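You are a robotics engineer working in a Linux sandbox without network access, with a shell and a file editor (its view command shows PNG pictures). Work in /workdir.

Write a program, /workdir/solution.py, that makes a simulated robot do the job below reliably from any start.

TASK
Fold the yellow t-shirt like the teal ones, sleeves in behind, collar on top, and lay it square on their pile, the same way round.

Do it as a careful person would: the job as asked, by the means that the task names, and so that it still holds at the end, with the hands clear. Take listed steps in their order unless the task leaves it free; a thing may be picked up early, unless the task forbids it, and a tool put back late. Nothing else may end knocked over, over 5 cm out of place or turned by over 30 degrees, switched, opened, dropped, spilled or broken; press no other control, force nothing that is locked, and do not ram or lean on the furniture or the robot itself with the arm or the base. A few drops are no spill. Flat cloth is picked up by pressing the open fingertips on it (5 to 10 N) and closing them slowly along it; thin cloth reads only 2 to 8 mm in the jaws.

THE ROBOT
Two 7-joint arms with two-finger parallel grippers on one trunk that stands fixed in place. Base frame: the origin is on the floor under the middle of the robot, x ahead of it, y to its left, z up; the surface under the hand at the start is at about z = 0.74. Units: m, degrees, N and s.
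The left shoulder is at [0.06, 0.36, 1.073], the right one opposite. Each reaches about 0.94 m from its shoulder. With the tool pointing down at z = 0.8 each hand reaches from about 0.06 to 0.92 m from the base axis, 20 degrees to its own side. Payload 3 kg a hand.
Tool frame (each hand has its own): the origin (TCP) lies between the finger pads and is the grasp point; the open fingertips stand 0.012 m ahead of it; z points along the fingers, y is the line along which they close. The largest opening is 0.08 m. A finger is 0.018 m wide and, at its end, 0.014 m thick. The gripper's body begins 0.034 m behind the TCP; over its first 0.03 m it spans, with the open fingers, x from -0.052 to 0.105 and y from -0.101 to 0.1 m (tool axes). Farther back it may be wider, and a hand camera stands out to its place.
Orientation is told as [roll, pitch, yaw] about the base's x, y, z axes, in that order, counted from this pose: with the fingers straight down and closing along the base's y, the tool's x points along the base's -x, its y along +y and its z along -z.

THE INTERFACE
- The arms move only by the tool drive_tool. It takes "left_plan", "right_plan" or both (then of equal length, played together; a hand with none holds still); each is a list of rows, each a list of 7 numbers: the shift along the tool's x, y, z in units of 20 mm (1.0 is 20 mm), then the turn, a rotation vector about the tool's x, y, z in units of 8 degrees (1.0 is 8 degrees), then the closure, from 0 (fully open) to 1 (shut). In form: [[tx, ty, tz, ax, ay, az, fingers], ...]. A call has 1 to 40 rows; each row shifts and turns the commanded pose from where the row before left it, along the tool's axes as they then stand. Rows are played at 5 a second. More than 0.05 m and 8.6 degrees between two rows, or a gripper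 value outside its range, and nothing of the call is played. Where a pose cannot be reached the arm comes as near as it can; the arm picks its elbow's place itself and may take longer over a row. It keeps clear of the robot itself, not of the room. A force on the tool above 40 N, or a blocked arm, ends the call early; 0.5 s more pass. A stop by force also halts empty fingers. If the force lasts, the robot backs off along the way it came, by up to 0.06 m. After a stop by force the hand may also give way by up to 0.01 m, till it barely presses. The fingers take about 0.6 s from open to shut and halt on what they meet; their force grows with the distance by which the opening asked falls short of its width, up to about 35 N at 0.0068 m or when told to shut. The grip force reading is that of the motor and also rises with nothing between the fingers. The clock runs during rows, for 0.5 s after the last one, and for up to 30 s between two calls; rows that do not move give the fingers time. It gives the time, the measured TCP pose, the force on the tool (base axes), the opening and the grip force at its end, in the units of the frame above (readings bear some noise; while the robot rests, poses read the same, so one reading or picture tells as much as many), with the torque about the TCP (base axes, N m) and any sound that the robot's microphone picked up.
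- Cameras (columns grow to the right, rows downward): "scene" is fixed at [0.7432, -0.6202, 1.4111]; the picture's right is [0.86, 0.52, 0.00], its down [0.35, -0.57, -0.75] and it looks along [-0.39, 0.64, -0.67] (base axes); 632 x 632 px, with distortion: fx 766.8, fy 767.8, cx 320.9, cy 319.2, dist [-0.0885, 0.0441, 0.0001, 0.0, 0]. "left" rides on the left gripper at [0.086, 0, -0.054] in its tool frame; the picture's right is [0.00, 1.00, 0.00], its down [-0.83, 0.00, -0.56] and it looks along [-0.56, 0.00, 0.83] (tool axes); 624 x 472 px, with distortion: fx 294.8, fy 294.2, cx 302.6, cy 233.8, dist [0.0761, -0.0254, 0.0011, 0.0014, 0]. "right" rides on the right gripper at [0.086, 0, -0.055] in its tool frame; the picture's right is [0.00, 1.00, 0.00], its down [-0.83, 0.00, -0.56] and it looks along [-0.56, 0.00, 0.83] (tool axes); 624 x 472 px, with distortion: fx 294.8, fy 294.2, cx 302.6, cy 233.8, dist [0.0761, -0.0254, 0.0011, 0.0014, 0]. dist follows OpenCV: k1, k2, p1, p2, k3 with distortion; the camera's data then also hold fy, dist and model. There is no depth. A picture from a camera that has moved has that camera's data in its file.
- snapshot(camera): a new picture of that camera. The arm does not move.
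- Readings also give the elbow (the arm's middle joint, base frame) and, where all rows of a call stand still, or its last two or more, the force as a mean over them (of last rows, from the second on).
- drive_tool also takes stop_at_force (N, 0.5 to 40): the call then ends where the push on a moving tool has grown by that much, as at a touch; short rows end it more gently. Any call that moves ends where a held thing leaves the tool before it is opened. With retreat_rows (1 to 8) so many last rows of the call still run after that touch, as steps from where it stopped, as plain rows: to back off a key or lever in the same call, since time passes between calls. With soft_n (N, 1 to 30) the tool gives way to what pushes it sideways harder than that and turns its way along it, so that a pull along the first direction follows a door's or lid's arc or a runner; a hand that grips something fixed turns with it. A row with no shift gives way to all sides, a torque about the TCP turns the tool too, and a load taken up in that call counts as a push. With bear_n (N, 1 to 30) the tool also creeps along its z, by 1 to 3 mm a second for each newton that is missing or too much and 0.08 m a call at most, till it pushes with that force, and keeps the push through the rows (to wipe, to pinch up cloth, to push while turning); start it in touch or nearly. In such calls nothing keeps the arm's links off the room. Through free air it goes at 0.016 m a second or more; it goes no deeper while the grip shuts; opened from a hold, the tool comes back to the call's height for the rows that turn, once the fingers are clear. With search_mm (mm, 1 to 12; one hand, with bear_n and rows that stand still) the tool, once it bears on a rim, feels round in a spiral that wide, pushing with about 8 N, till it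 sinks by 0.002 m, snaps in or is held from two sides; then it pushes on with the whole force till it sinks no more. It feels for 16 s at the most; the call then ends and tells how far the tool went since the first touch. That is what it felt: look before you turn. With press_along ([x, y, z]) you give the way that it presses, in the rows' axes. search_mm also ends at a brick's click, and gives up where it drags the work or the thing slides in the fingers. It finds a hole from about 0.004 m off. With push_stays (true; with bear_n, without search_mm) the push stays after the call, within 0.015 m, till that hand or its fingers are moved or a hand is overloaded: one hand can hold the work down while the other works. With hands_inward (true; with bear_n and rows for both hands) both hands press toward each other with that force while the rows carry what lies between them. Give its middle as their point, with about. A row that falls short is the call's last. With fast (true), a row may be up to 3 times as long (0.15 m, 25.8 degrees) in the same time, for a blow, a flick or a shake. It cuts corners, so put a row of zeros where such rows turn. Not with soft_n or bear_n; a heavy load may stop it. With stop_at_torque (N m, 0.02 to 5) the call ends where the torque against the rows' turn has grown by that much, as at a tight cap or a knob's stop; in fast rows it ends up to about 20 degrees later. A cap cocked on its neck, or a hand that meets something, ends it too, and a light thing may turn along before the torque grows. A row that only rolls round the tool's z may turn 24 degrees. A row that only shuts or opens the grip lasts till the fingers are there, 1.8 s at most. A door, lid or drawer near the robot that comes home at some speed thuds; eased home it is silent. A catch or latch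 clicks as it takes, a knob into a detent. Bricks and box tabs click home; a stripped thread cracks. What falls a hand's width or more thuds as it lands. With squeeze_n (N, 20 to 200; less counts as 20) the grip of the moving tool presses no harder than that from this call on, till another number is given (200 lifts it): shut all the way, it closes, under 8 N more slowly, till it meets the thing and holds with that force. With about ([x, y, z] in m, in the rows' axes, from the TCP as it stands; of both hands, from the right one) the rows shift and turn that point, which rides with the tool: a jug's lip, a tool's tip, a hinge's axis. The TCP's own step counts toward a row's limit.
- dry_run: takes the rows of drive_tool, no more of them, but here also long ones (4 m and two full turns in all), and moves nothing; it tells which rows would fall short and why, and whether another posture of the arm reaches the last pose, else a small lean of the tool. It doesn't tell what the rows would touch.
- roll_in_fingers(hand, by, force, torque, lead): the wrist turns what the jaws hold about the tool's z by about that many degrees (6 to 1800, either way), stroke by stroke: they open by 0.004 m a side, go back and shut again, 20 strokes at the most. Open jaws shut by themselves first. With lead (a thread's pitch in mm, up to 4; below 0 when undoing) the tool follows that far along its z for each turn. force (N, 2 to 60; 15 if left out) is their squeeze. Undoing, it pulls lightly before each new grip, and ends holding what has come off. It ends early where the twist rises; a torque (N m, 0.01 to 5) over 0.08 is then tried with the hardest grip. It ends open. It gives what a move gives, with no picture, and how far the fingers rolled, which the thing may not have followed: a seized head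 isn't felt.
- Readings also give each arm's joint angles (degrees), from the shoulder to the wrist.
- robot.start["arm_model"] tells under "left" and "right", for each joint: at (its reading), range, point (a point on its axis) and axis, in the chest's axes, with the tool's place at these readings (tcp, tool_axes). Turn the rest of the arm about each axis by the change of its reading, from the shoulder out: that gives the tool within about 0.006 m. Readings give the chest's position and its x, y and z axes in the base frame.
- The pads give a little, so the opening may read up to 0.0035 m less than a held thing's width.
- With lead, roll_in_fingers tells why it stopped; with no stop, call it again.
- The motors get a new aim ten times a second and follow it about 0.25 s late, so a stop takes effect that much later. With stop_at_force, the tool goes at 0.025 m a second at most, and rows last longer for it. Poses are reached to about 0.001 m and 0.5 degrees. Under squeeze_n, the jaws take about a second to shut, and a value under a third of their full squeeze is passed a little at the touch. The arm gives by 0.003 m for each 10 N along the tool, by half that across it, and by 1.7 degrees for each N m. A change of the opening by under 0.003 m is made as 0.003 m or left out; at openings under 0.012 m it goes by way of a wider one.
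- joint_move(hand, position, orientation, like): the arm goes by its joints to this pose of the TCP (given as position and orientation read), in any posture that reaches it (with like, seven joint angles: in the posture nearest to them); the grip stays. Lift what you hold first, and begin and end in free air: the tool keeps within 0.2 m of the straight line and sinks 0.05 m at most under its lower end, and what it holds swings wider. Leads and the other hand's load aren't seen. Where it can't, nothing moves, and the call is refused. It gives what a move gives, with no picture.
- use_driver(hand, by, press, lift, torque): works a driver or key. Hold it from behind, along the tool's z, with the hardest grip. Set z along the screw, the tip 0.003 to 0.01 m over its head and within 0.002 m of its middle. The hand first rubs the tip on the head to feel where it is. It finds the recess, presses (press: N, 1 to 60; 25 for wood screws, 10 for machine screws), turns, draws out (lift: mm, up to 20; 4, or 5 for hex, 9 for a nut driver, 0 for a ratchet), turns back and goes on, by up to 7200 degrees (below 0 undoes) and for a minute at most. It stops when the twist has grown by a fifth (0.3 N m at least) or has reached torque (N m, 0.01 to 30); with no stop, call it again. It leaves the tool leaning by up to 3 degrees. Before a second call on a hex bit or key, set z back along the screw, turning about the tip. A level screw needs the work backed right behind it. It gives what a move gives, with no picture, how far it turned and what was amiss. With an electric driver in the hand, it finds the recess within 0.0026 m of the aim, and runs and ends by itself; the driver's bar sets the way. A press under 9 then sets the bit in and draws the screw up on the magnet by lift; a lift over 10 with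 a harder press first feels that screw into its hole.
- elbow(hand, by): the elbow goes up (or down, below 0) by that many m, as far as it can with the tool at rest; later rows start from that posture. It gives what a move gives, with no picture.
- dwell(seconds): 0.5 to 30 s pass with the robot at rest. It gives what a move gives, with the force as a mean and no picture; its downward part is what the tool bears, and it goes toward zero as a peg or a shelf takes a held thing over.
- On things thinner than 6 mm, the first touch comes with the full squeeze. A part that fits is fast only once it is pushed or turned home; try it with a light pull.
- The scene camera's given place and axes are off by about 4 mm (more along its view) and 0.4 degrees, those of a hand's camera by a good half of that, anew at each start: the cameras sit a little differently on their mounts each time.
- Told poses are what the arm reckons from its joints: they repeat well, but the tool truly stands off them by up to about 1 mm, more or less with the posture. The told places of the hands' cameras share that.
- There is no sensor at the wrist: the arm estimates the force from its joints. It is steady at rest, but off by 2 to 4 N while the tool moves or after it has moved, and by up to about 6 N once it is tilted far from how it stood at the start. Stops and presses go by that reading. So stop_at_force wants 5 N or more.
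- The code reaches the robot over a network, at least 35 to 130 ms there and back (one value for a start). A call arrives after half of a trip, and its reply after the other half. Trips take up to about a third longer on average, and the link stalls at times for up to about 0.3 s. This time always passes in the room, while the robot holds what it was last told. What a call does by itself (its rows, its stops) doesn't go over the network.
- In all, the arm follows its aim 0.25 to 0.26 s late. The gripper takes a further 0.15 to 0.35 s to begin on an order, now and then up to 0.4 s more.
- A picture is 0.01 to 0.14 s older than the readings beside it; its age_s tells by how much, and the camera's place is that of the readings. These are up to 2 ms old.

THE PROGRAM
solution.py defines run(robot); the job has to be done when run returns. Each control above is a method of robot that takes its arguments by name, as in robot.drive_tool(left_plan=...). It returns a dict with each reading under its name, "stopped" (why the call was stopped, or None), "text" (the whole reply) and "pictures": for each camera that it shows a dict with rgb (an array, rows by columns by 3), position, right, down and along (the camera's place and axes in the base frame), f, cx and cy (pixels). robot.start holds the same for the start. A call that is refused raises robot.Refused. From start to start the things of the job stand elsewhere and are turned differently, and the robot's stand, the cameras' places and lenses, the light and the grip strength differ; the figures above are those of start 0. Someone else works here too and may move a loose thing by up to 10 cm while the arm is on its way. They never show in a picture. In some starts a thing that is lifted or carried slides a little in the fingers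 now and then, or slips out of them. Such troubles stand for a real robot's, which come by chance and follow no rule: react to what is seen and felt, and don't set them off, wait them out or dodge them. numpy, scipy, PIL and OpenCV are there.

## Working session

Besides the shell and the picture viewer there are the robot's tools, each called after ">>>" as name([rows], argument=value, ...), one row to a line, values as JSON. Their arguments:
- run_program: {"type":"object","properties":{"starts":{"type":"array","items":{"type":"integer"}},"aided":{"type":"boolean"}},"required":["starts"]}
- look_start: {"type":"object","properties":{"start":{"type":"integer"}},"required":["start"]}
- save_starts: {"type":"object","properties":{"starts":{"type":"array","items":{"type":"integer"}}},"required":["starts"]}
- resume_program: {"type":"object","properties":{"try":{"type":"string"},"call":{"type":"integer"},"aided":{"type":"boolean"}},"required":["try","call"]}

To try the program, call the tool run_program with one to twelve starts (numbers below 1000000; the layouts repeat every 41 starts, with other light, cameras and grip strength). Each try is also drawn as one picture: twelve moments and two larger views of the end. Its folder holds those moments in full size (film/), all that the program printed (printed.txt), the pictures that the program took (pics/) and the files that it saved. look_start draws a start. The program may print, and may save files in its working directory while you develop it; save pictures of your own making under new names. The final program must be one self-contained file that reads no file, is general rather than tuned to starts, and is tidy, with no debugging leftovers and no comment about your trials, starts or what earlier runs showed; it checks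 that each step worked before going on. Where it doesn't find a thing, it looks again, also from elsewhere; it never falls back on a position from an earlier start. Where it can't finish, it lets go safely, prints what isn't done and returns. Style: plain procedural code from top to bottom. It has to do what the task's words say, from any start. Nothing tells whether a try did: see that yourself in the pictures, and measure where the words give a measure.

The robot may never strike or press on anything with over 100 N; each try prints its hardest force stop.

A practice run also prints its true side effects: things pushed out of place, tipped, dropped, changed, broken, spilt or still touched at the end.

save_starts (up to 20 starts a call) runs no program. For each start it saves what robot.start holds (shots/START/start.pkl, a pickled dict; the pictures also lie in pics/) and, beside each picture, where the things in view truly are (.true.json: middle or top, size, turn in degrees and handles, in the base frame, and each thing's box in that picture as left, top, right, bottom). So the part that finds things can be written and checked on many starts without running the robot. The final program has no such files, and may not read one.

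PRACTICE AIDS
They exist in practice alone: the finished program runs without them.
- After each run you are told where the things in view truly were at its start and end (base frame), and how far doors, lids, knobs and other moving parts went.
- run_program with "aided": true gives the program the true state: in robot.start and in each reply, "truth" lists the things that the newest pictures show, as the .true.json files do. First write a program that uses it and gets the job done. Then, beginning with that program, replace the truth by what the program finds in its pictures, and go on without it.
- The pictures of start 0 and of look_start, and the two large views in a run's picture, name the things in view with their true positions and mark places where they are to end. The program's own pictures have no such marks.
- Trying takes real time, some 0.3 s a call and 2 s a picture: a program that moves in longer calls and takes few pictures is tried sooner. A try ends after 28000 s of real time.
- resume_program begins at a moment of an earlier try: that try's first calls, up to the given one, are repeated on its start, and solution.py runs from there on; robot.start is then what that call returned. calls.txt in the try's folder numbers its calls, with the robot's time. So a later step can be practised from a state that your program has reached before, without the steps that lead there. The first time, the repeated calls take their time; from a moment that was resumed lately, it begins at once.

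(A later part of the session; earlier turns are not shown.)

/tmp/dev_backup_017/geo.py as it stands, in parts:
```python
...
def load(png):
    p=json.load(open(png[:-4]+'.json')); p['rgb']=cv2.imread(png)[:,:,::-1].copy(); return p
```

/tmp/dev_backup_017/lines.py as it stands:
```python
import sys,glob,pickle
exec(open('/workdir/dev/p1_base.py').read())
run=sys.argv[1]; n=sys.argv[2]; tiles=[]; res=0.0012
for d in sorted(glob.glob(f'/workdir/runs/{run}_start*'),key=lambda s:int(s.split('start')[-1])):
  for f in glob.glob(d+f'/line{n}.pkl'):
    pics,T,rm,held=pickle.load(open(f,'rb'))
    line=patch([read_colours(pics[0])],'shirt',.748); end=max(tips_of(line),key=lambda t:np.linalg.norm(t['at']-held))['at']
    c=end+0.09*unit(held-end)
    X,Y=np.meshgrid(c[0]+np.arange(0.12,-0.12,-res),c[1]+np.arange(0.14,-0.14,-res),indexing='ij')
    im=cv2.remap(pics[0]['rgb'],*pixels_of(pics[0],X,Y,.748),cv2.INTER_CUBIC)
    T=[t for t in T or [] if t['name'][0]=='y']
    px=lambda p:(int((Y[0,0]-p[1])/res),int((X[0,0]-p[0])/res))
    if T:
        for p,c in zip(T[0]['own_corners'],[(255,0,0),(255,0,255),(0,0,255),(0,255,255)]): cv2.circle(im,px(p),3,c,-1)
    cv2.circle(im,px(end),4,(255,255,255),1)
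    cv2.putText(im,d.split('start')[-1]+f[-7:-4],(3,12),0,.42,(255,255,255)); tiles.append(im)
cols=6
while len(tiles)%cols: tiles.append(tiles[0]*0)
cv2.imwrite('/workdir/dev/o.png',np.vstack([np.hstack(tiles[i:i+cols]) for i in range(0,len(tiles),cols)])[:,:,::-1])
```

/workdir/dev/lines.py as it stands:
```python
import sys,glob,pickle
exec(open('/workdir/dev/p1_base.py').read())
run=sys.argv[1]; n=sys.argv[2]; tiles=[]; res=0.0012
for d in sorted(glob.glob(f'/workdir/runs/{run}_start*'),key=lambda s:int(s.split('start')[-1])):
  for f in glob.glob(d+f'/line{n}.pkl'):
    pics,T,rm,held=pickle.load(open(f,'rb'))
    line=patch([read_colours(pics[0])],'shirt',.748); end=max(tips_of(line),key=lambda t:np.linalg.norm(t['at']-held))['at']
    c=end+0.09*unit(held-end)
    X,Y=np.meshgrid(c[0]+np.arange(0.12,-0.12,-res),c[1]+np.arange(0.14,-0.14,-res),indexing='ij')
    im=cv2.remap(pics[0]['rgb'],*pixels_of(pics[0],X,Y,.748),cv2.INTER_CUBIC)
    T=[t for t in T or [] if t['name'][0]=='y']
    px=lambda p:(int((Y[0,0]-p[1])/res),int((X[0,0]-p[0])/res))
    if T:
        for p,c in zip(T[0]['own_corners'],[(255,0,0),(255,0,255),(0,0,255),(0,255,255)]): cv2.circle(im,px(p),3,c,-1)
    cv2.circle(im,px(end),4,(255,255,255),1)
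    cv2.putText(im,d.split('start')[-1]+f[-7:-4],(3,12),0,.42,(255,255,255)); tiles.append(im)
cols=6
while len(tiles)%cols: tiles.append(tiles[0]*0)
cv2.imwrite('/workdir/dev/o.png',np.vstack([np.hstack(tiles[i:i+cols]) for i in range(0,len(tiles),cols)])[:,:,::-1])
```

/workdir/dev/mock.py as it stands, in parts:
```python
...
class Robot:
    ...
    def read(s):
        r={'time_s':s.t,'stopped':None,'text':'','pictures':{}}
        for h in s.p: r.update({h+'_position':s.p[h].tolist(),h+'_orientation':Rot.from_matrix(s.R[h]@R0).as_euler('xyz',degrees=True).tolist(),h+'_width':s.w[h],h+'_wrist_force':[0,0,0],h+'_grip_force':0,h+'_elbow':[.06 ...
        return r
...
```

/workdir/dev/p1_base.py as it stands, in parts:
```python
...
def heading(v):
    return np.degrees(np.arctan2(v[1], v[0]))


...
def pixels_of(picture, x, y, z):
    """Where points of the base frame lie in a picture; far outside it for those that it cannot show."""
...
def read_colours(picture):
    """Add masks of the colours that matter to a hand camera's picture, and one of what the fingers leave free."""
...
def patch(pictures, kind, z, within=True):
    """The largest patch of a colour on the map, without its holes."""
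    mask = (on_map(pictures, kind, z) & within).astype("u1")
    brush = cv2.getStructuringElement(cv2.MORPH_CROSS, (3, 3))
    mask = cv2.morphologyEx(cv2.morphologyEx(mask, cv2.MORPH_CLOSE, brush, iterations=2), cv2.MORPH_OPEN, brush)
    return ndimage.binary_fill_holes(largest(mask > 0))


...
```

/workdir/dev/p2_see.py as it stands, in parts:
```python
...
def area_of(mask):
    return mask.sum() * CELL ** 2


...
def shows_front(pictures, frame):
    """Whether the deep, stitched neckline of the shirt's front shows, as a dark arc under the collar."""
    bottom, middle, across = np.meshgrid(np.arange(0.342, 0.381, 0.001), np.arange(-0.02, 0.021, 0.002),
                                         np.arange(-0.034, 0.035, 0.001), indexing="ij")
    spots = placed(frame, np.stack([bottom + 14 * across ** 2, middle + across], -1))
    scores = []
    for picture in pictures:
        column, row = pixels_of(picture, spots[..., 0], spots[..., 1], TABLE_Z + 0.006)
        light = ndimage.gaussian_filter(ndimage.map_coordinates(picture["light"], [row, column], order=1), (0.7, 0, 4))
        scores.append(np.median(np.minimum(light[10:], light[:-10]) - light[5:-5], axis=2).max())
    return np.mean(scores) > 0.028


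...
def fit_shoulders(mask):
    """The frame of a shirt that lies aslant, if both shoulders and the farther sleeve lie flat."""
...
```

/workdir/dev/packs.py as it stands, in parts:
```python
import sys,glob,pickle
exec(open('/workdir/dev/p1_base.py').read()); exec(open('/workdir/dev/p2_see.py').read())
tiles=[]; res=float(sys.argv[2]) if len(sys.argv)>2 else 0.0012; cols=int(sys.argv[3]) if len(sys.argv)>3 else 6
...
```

View /workdir/dev/o.png

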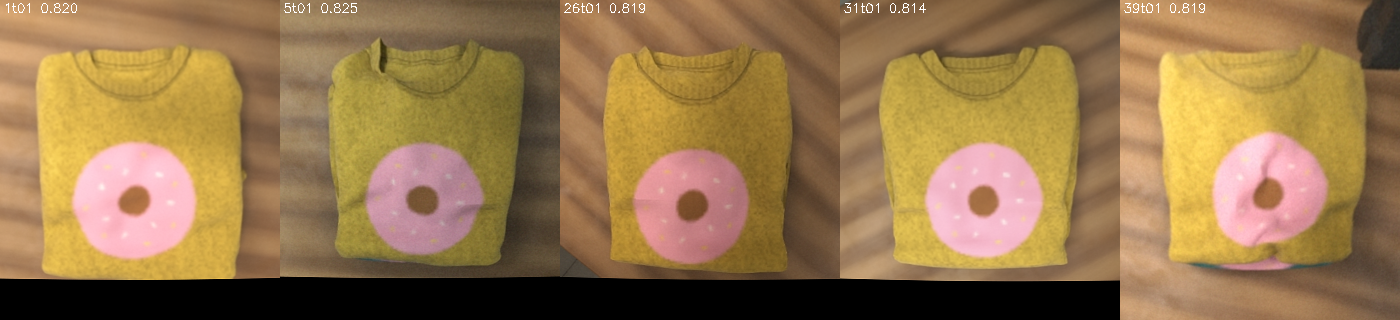

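View /workdir/runs/022_start31/film.png

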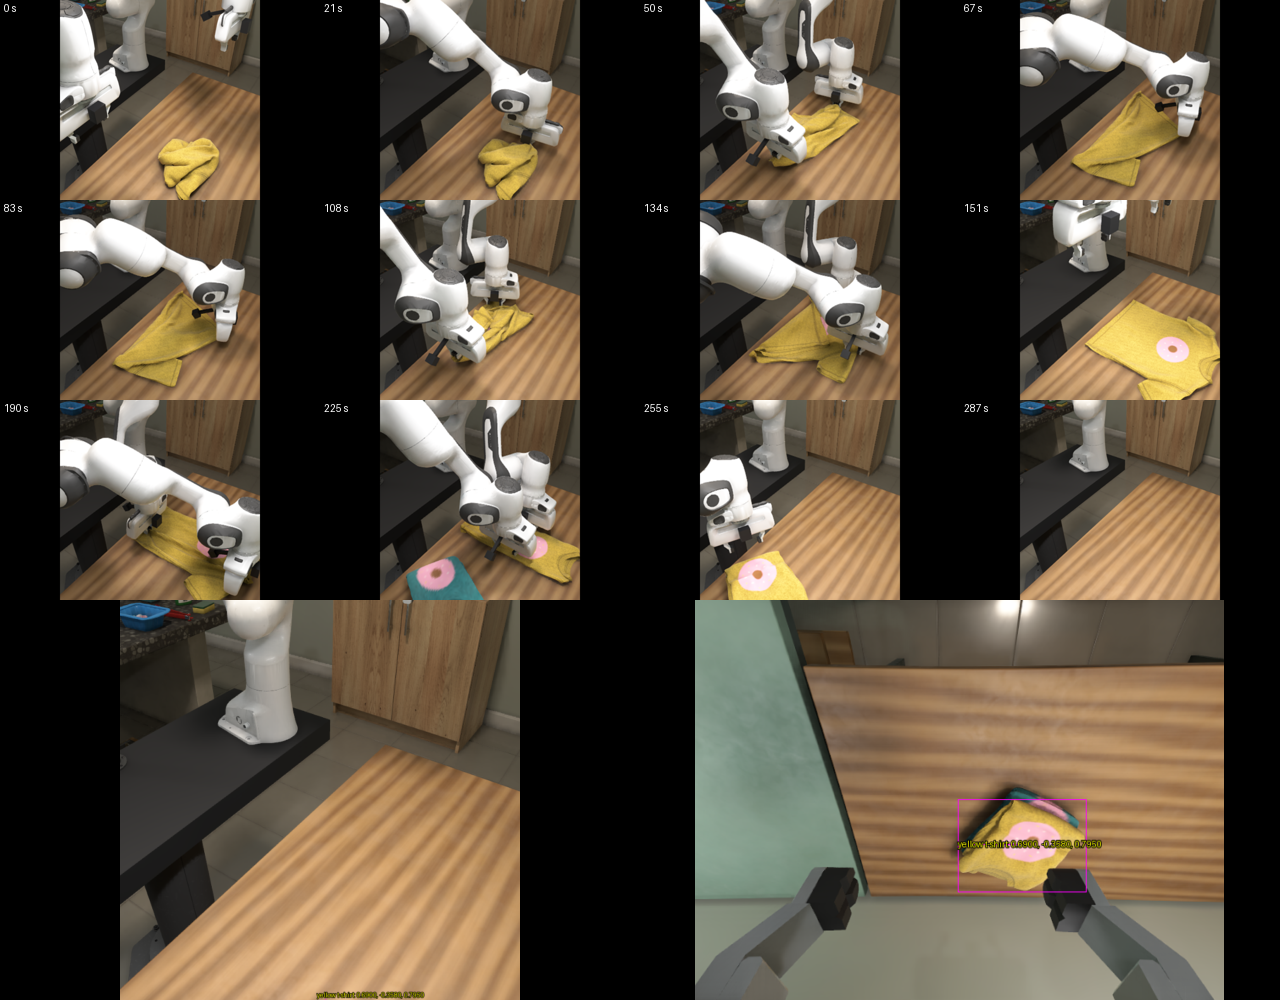

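```bash
cd /workdir && sh() { awk -v a=$2 -v b=$3 '$1>=a && $1<=b' runs/022_start$1/log.txt | cut -c1-${4:-330}; echo; }; sh 6 8 17.5; sh 15 200 224; sh 30 150 176; sh 31 251 283 250; sh 39 55 61
```

```text
8.4     5 fast l [0.476 0.17  1.169] [ 0. -8.  0.] w80.0 F[-0.  2. -1.] r [ 0.477 -0.169  1.17 ] [-0. -8.  0.] w80.0 F[ 2. -1. -1.] 
8.4 LOOK 0 (0.813, 0.24)
8.4 area 0.0355 None []
8.4 == open_out
11.2     4 fast r [ 0.38  -0.5    1.121] [ 0. -0. -0.] w80.0 F[ 2. -0. -0.] 
14.1     7 fast l [ 0.678 -0.124  0.785] [-261.    1.   -3.] w40.0 F[0. 1. 0.] 
14.1 trouble left hand would fall short: row 1, 2, 3, 4, 5, 6, 7, 8, 9, 10, 11, 12, 13, 14, 15, 16, 17, 18, 19, 20, 21, 22, 23, 24, 25, 26, 27, 28, 29, 30, 31, 32, 33, 34, 35, 36, 37, 38, 39, 40 (row 1: joint 7 at its end (1 is at the shoulder); short by 0.0 m and 5.0 degrees; another posture of the arm reaches the last pose)
14.1 == set_down
15.6     1 l [ 0.679 -0.125  0.792] [-261.    1.   -3.] w40.0 F[-0.  0. -1.] r [ 0.38  -0.501  1.128] [ 0. -0. -0.] w80.0 F[ 1. -0. -0.] 
17.2     3 l [ 0.678 -0.122  0.842] [-261.    1.   -3.] w55.0 F[-0. -0. -2.] r [ 0.379 -0.501  1.179] [ 0. -0. -0.] w55.0 F[ 2. -1. -3.] 
17.2 trouble left hand would fall short: row 2, 3, 4, 5, 6, 7, 8, 9, 10, 11 (row 2: joint 7 at its end (1 is at the shoulder); short by 0.022 m and 12.0 degrees; another posture of the arm reaches the last pose)

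202.2     20 l [0.818 0.087 0.762] [  3.  10. -11.] w3.8 F[-0.  1. -0.] r [0.451 0.064 0.764] [  3.   0. -12.] w3.8 F[ 2. -2.  1.] 
203.8     3 l [0.809 0.097 0.809] [  3.  10. -11.] w34.6 F[ 1.  1. -2.] r [0.451 0.074 0.812] [  3.   0. -12.] w34.9 F[1. 0. 1.] 
205.2     3 r [ 0.456 -0.046  0.842] [  3.   0. -12.] w34.9 F[ 0. -0.  0.] 
207.5     7 fast l [0.528 0.172 1.171] [ 0. -8. -0.] w79.4 F[ 2. -0.  1.] r [ 0.527 -0.169  1.171] [ 0. -8. -0.] w80.0 F[ 0.  1. -1.] 
207.5 LOOK 5 (0.769, 0.68)
207.5 strip [0.485 1.989 2.049 3.253] 0.2342
207.5 area 0.1016 [0.7   0.019] ['open', 'shoulders', 'tuck']
207.5 flat 1 [0.529 0.624 0.175 0.342 0.535] [0.265 0.   ]
207.5 == tuck_side
211.3     14 fast r [ 0.826 -0.056  0.836] [184.  15.   1.] w45.1 F[ 1. -2.  3.] l [ 0.458 -0.068  0.847] [ 4. -1. -0.] w44.5 F[ 1. -0.  0.]  left hand out of reach, approached as far as the arm can: row 12 (row 12: the arm would meet the other arm; short by 0.017 m and 0.0 degrees)
211.3 trouble the right hand fell short
211.3 == set_down
212.7     1 l [ 0.458 -0.067  0.855] [ 4. -1. -0.] w44.5 F[ 1. -0. -1.] r [ 0.824 -0.056  0.843] [184.  15.   1.] w45.1 F[1. 0. 0.] 
214.3     3 l [ 0.458 -0.067  0.864] [ 4. -1. -0.] w54.4 F[ 1.  0. -1.] r [ 0.818 -0.056  0.862] [184.  15.   1.] w55.0 F[2. 2. 0.]  left hand out of reach, approached as far as the arm can: row 2 (row 2: the arm would meet the other arm; short by 0.011 m and 0.0 degrees)
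217.8     13 fast l [0.526 0.17  1.17 ] [ 0. -8.  0.] w79.4 F[ 0.  0. -1.] r [ 0.526 -0.17   1.17 ] [ 0. -8.  0.] w80.0 F[ 2. -1.  0.] 
217.8 LOOK 6 (0.769, 0.68)
217.8 strip [0.472 1.99  2.037 3.26 ] 0.2343
217.8 area 0.1016 [0.7   0.019] ['open', 'shoulders', 'tuck']
217.8 flat 1 [0.512 0.633 0.179 0.341 0.54 ] [0.265 0.001]
217.8 == tuck_side
220.7     8 fast r [ 0.807 -0.069  0.853] [ 3. 12.  0.] w45.1 F[1. 0. 0.] l [ 0.462 -0.032  0.876] [ 3. -2.  1.] w44.5 F[ 3.  0. -1.] stopped in row 7 (left hand): the force on the tool passed its limit at 40 N (the readings are from after the stop); the commanded pose is now the measured one left hand out of reach, approached a
220.7 trouble stopped in row 7 (left hand): the force on the tool passed its limit at 40 N (the readings are from after the stop); the commanded pose is now the measured one
220.7 == set_down
222.3     1 l [ 0.461 -0.032  0.878] [ 3. -2.  1.] w44.5 F[ 1. -0.  1.] r [ 0.807 -0.068  0.857] [ 3. 12.  0.] w45.1 F[-0. -0. -0.] stopped in row 1 (right hand): the arm was blocked (arm near the other arm); the commanded pose is now the measured one
222.3 trouble stopped in row 1 (right hand): the arm was blocked (arm near the other arm); the commanded pose is now the measured one
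223.6     3 l [ 0.461 -0.032  0.878] [ 3. -2.  1.] w54.4 F[ 1. -0.  0.] r [ 0.806 -0.069  0.856] [ 3. 12.  0.] w55.0 F[ 1. -0. -2.] stopped in row 2 (left hand): the arm was blocked (arm near the other arm); the commanded pose is now the measured one left hand out of reach, approached as far as the arm can: row 2 (row 2: the arm
223.6 trouble stopped in row 2 (left hand): the arm was blocked (arm near the other arm); the commanded pose is now the measured one

151.0     13 fast l [0.577 0.251 1.17 ] [-0. -8.  0.] w79.7 F[-1. -1.  2.] r [ 0.579 -0.09   1.17 ] [-0. -8. -0.] w79.7 F[ 0. -2. -1.] 
151.0 LOOK 4 (0.764, 0.71)
151.0 strip [0.056 1.573 2.086 6.139] 0.2343
151.0 area 0.1061 [0.756 0.097] ['open', 'shoulders', 'tuck']
151.0 flat 1 [0.349 0.252 0.442 0.445 0.277] [ 0.261 -0.007]
151.0 == tuck_side
151.0 trouble the cloth lies out of the right hand's reach
151.0 == set_down
153.2     1 l [0.577 0.25  1.178] [-0. -8.  0.] w79.7 F[-0.  1. -2.] r [ 0.581 -0.092  1.179] [-0. -8. -0.] w79.7 F[-0. -1. -0.] 
155.3     3 l [0.585 0.251 1.226] [-0. -8. -0.] w54.6 F[-2. -0.  0.] r [ 0.588 -0.091  1.228] [-0. -8. -0.] w54.6 F[ 2. -1. -1.] 
157.3     2 fast l [0.577 0.247 1.171] [-0. -8.  0.] w79.7 F[-1.  0.  0.] r [ 0.577 -0.093  1.17 ] [-0. -8.  0.] w79.7 F[ 0. -1. -0.] 
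157.3 LOOK 5 (0.764, 0.71)
157.3 strip [0.002 1.583 2.092 6.027] 0.2347
157.3 area 0.1062 [0.755 0.097] ['open', 'shoulders', 'tuck']
157.3 flat 1 [0.347 0.246 0.429 0.448 0.236] [ 0.261 -0.007]
157.3 == tuck_side
161.2     14 fast r [0.842 0.019 0.762] [177.  44.   0.] w44.7 F[ 0. -1.  1.] l [0.524 0.043 0.762] [-3. -0. -0.] w44.7 F[-1. -1.  2.] 
167.8     18 bear_n r [0.853 0.021 0.757] [176.  45.   0.] w3.5 F[-0.  0.  2.] l [0.525 0.042 0.757] [-3.  0. -0.] w5.2 F[0. 0. 3.] stopped in row 15 (left hand): the held thing left the tool; the commanded pose is now the measured one
174.0     4 bear_n r [0.856 0.02  0.757] [176.  45.   0.] w3.5 F[-2. -2.  7.] l [0.525 0.042 0.757] [-3.  0. -0.] w3.5 F[-1.  3.  8.] 
175.3     28 l [0.524 0.044 0.756] [-4.  1. -0.] w3.5 F[-4.  8.  2.] r [0.858 0.02  0.758] [176.  45.   0.] w3.5 F[-2. -1. -0.] stopped in row 1 (left hand): the arm was blocked (arm near the other arm); the commanded pose is now the measured one
175.3 trouble stopped in row 1 (left hand): the arm was blocked (arm near the other arm); the commanded pose is now the measured one
175.3 == set_down

251.6     9 fast l [0.381 0.5   1.12 ] [0. 0. 0.] w79.8 F[ 0. -1.  0.] r [ 0.574 -0.293  1.019] [-29. -16.   9.] w80.0 F[ 1. -1.  1.] 
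251.6 packet [0.45  0.136 0.396 0.384 0.005 0.   ] {'middle': array([ 0.521, -0.263]), 'up': array([ 0.885, -0.465]), 'length': 0.214501130752355, 'width': 0.18880746749575933} [ 0.004 -0.001] 1.4376
251.6 == push_pile
254.8     4 fast r [ 0.386 -0.188  0.827] [-29.  11.  -6.] w80.0 F[-2. -2.  2.] 
258.4     2 stop_at_force r [ 0.386 -0.187  0.756] [-29.  11.  -6.] w80.0 F[ 0. -1. -1.] 
260.7     1 stop_at_force r [ 0.421 -0.208  0.757] [-29.  10.  -6.] w80.0 F[-1. -0. -1.] 
263.5     11 r [ 0.562 -0.286  0.758] [-29.  10.  -6.] w80.0 F[0. 0. 0.] stopped in row 11 (right hand): the force on the tool passed its limit at 40 N (the readings are from after the stop); the commanded pose is now the measured one
263.5 trouble stopped in row 11 (right hand): the force on the tool passed its limit at 40 N (the readings are from after the stop); the commanded pose is now the measured one
263.5 == set_down
265.0     1 l [0.38  0.5   1.128] [0. 0. 0.] w79.8 F[ 1. -1. -1.] r [ 0.56  -0.285  0.766] [-29.  10.  -6.] w80.0 F[1. 1. 0.] 
266.6     3 l [0.38  0.5   1.178] [0. 0. 0.] w54.8 F[ 2. -0. -1.] r [ 0.551 -0.28   0.816] [-29.  10.  -6.] w55.0 F[-0. -2.  2.] 
268.2     4 fast l [0.38  0.501 1.12 ] [-0.  0.  0.] w79.8 F[ 1. -1.  0.] r [ 0.576 -0.293  1.019] [-29. -16.   8.] w80.0 F[-1. -2.  1.] 
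269.9     3 fast l [0.38  0.499 1.121] [0. 0. 0.] w79.8 F[ 2. -1. -1.] r [ 0.722 -0.37   1.02 ] [-24. -17.   8.] w80.0 F[ 2. -2. -1.] 
269.9 == push_pile
272.0     4 fast r [ 0.538 -0.272  0.826] [-29.   7.  -4.] w80.0 F[1. 0. 1.] 
275.5     2 stop_at_force r [ 0.539 -0.271  0.757] [-29.   7.  -4.] w80.0 F[-0. -1.  1.] 
277.7     1 stop_at_force r [ 0.57  -0.297  0.756] [-29.   7.  -4.] w80.0 F[-0.  0.  1.] 
278.7     1 r [ 0.582 -0.299  0.757] [-29.   7.  -4.] w80.0 F[-0.  1.  1.] 
280.1     4 r [ 0.559 -0.28   0.856] [-29.   7.  -4.] w80.0 F[-1. -1. -0.] 
282.1     4 fast l [0.38 0.5  1.12] [0. 0. 0.] w79.8 F[ 1. -1. -1.] r [ 0.746 -0.389  1.019] [-28. -16.   9.] w80.0 F[-2. -2.  0.] 

55.7     3 l [0.504 0.215 0.825] [-90.  -0.  -0.] w34.8 F[-0.  0. -0.] r [ 0.502 -0.215  0.826] [90. -1.  0.] w34.8 F[-0.  0. -0.] 
57.7     6 fast l [0.577 0.248 1.17 ] [ 0. -8.  0.] w79.6 F[-0.  0. -1.] r [ 0.578 -0.093  1.17 ] [-0. -8. -0.] w80.0 F[-1. -1. -0.] 
57.7 LOOK 1 (0.781, 0.65)
57.7 area 0.0951 None ['open']
57.7 == open_out
60.2     4 fast l [0.38  0.5   1.119] [-0. -0. -0.] w79.6 F[-1.  0. -0.] 
60.2 trouble the cloth lies out of the right hand's reach
60.2 == set_down
61.0     1 l [0.38  0.5   1.128] [-0. -0. -0.] w79.6 F[-1.  1. -2.] r [ 0.578 -0.092  1.178] [ 0. -8.  0.] w80.0 F[ 0. -1.  0.] 
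```

```bash
cd /workdir && sed -i 's/end=max(tips_of(line),key=lambda t:np.linalg.norm(t\[.at.\]-held))\[.at.\]/end=far_end(line,held)["at"]/; s/^exec(open(.\/workdir\/dev\/p1_base.py.).read())/exec(open("\/workdir\/dev\/p1_base.py").read()); exec(open("\/workdir\/dev\/p2_see.py").read())/; s/for f in glob.glob(d+f.\/line{n}.pkl.)/for f in sorted(glob.glob(d+f"\/line{n}.pkl"))/; s/res=0.0012/res=0.0016/; s/^cols=6/cols=9/' dev/lines.py && python3 dev/lines.py 022 '*'
```

```text
(no output)
```

View /workdir/dev/o.png

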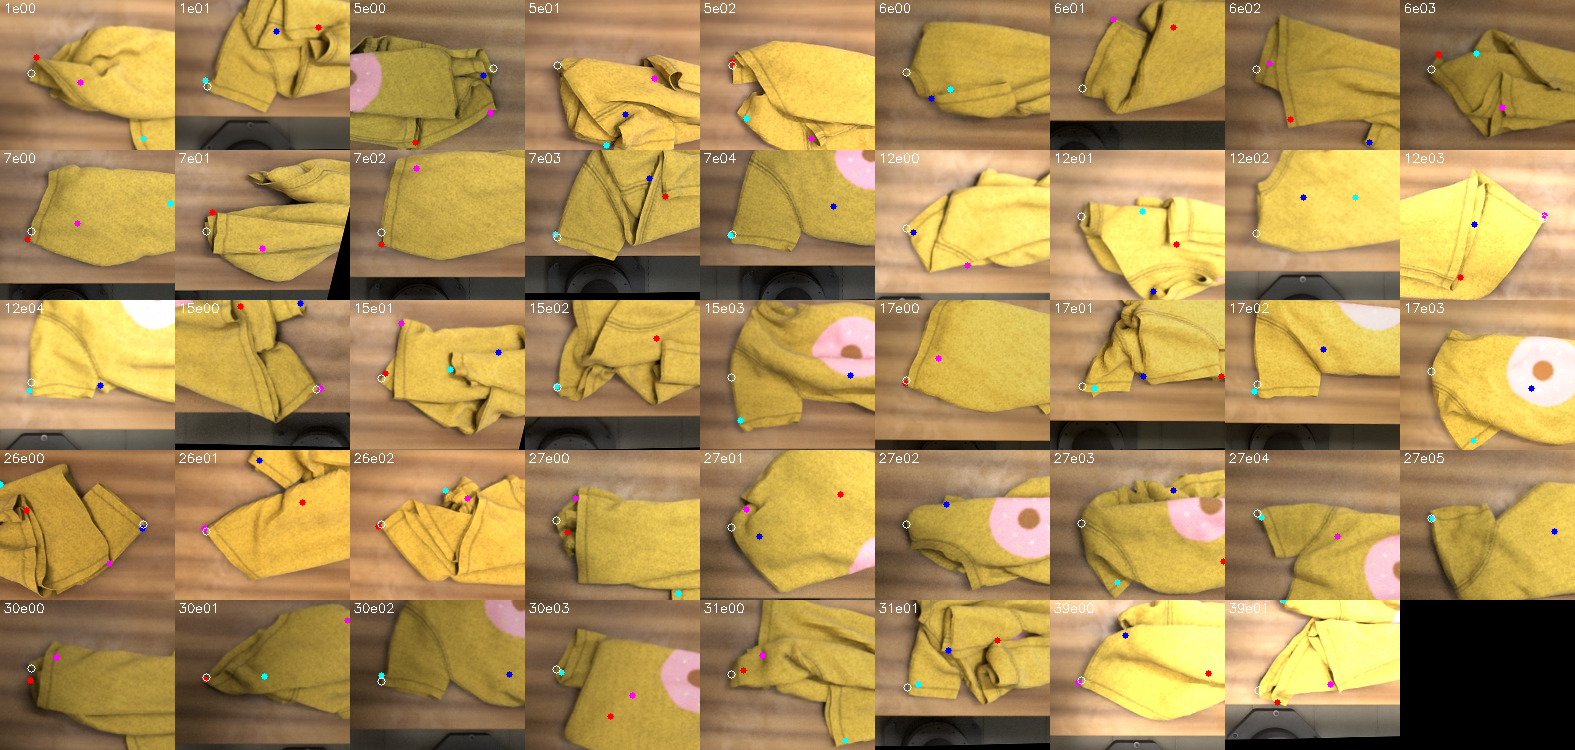

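```bash
cd /workdir && cat > /tmp/t.py <<'EOF'
import pickle,glob
exec(open('/workdir/dev/p1_base.py').read()); exec(open('/workdir/dev/p2_see.py').read().replace("return np.mean(scores) > 0.028","return scores"))
tiles=[]
for f in ['022_start17/l05','022_start17/l08','022_start39/l08']:
    pics,T,rm,did=pickle.load(open('/workdir/runs/%s.pkl'%f,'rb')); pics=[read_colours(p) for p in pics]
    sh=patch(pics,'shirt',.746); print(f,area_of(patch(pics,'pink',.748,sh)),[area_of(patch([p],'pink',.748,sh)) for p in pics])
    X,Y=np.meshgrid(rm['front']+np.arange(0.4,0.15,-.001),rm['middle']+np.arange(0.12,-0.12,-.001),indexing='ij')
    for p in pics:
        w=pixels_of(p,X,Y,.748); im=cv2.remap(p['rgb'],*w,1); m=cv2.remap(p['pink'].astype('u1'),*w,0)
        print(im[110,120],im[160,110],im[30,120])
        cv2.drawContours(im,cv2.findContours(m,1,1)[0],-1,(0,0,255),1); tiles.append(im)
cv2.imwrite('/workdir/dev/o.png',np.hstack(tiles)[:,:,::-1])
for f in sorted(glob.glob('/workdir/runs/022_*/l[0-9]*.pkl')):
    pics,T,rm,did=pickle.load(open(f,'rb'))
    if did!='open_out': continue
    pics=[read_colours(p) for p in pics]; sh=patch(pics,'shirt',.746); fr=fit_shoulders(sh)
    if fr: print(f[18:],round(heading(fr['up'])),np.round(shows_front(pics,fr),3),round(area_of(patch(pics,'pink',.748,sh)),4))
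print(sorted({round(pickle.load(open(f,'rb'))[2].get('left',9),2) for f in glob.glob('/workdir/runs/0[12]*/l00.pkl')}))
EOF
python3 /tmp/t.py; cat dev/t3.py
```

```text
022_start17/l05 0.002748 [np.float64(0.002748), np.float64(0.010775999999999999)]
[243 226 223] [242 218 217] [221 187  89]
[254 222 227] [255 214 221] [233 197  87]
022_start17/l08 0.002876 [np.float64(0.0028239999999999997), np.float64(0.010036)]
[242 225 222] [245 225 222] [207 172  72]
[233 195 200] [230 193 197] [207 173  72]
022_start39/l08 0.008104 [np.float64(0.008988), np.float64(0.009516)]
[255 255 255] [255 245 235] [255 251 133]
[254 239 253] [243 176 163] [251 215 108]
start1/l02.pkl 39 [0.059 0.061] 0.0016
start12/l03.pkl 60 [-0.001  0.007] 0.0
start12/l04.pkl 41 [0.052 0.063] 0.0088
start15/l03.pkl 42 [0.072 0.065] 0.0039
start15/l09.pkl 49 [0.071 0.067] 0.0078
start17/l02.pkl 41 [0.072 0.057] 0.0078
start17/l06.pkl 48 [0.076 0.059] 0.0044
start17/l09.pkl 55 [0.071 0.062] 0.0056
start26/l01.pkl -27 [0.009 0.006] 0.0
start26/l02.pkl -47 [0.009 0.018] 0.0
start26/l03.pkl -39 [0.059 0.077] 0.008
start27/l06.pkl 48 [0.006 0.015] 0.0002
start30/l02.pkl -40 [0.056 0.06 ] 0.0
start30/l08.pkl 40 [0.063 0.065] 0.0075
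start31/l03.pkl 39 [0.067 0.07 ] 0.0021
start39/l01.pkl -41 [0.001 0.005] 0.0
start39/l04.pkl -41 [0.02  0.073] 0.0018
start5/l03.pkl -36 [0.063 0.06 ] 0.0084
start6/l06.pkl -58 [0.001 0.005] 0.0
start6/l07.pkl -42 [0.057 0.07 ] 0.0094
start7/l04.pkl 42 [0.078 0.066] 0.0002
[np.float64(0.32), np.float64(0.37), np.float64(0.42), np.float64(0.47), np.float64(0.48), np.float64(0.51), np.float64(0.52), np.float64(0.57)]
import json,glob,pickle,time
exec(open('solution.py').read())
out=[]
for s in range(40):
    th=sum([json.load(open(f))['things'] for f in glob.glob(f'shots/{s}/pics/*.true.json')],[])
    t=[t for t in th if t['name'].startswith('fold')]
    if not t: continue
    t=max(t,key=lambda t:t['centre'][2]); c=np.array(t['centre'][:2]); up=direction(t['yaw']+90)
    st=pickle.load(open(f'shots/{s}/start.pkl','rb'))
    tb=find_table([read_colours(st['pictures'][h]) for h in HANDS]); room.update(tb); room['near']=tb['far']-.585
    t0=time.time(); p=dict(middle=c,up=up,length=.214,width=.177); w=way_into_reach(p,0.)
    e=corners_of(p)[:,1].max(); q=corners_of(dict(p,middle=w[-1]))
    print('%2d near %.2f left %.2f hd %3.0f'%(s,room['near'],room['left'],t['yaw']+90),*np.round(w,2),'mid %.2f'%max(0,e+.27,e+w[-1][1]-c[1]+.135),np.linalg.norm(q[[0,3]]-SHOULDER['left'][:2],axis=1).round(2))
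    out.append([s]+[round(float(x),3) for x in (room['near'],max(0,e+.27,e+w[-1][1]-c[1]+.135),*w[-1],t['yaw']+90,*c)])
open('dev/layouts.py','w').write('LAYOUTS=%r\n'%out)
```

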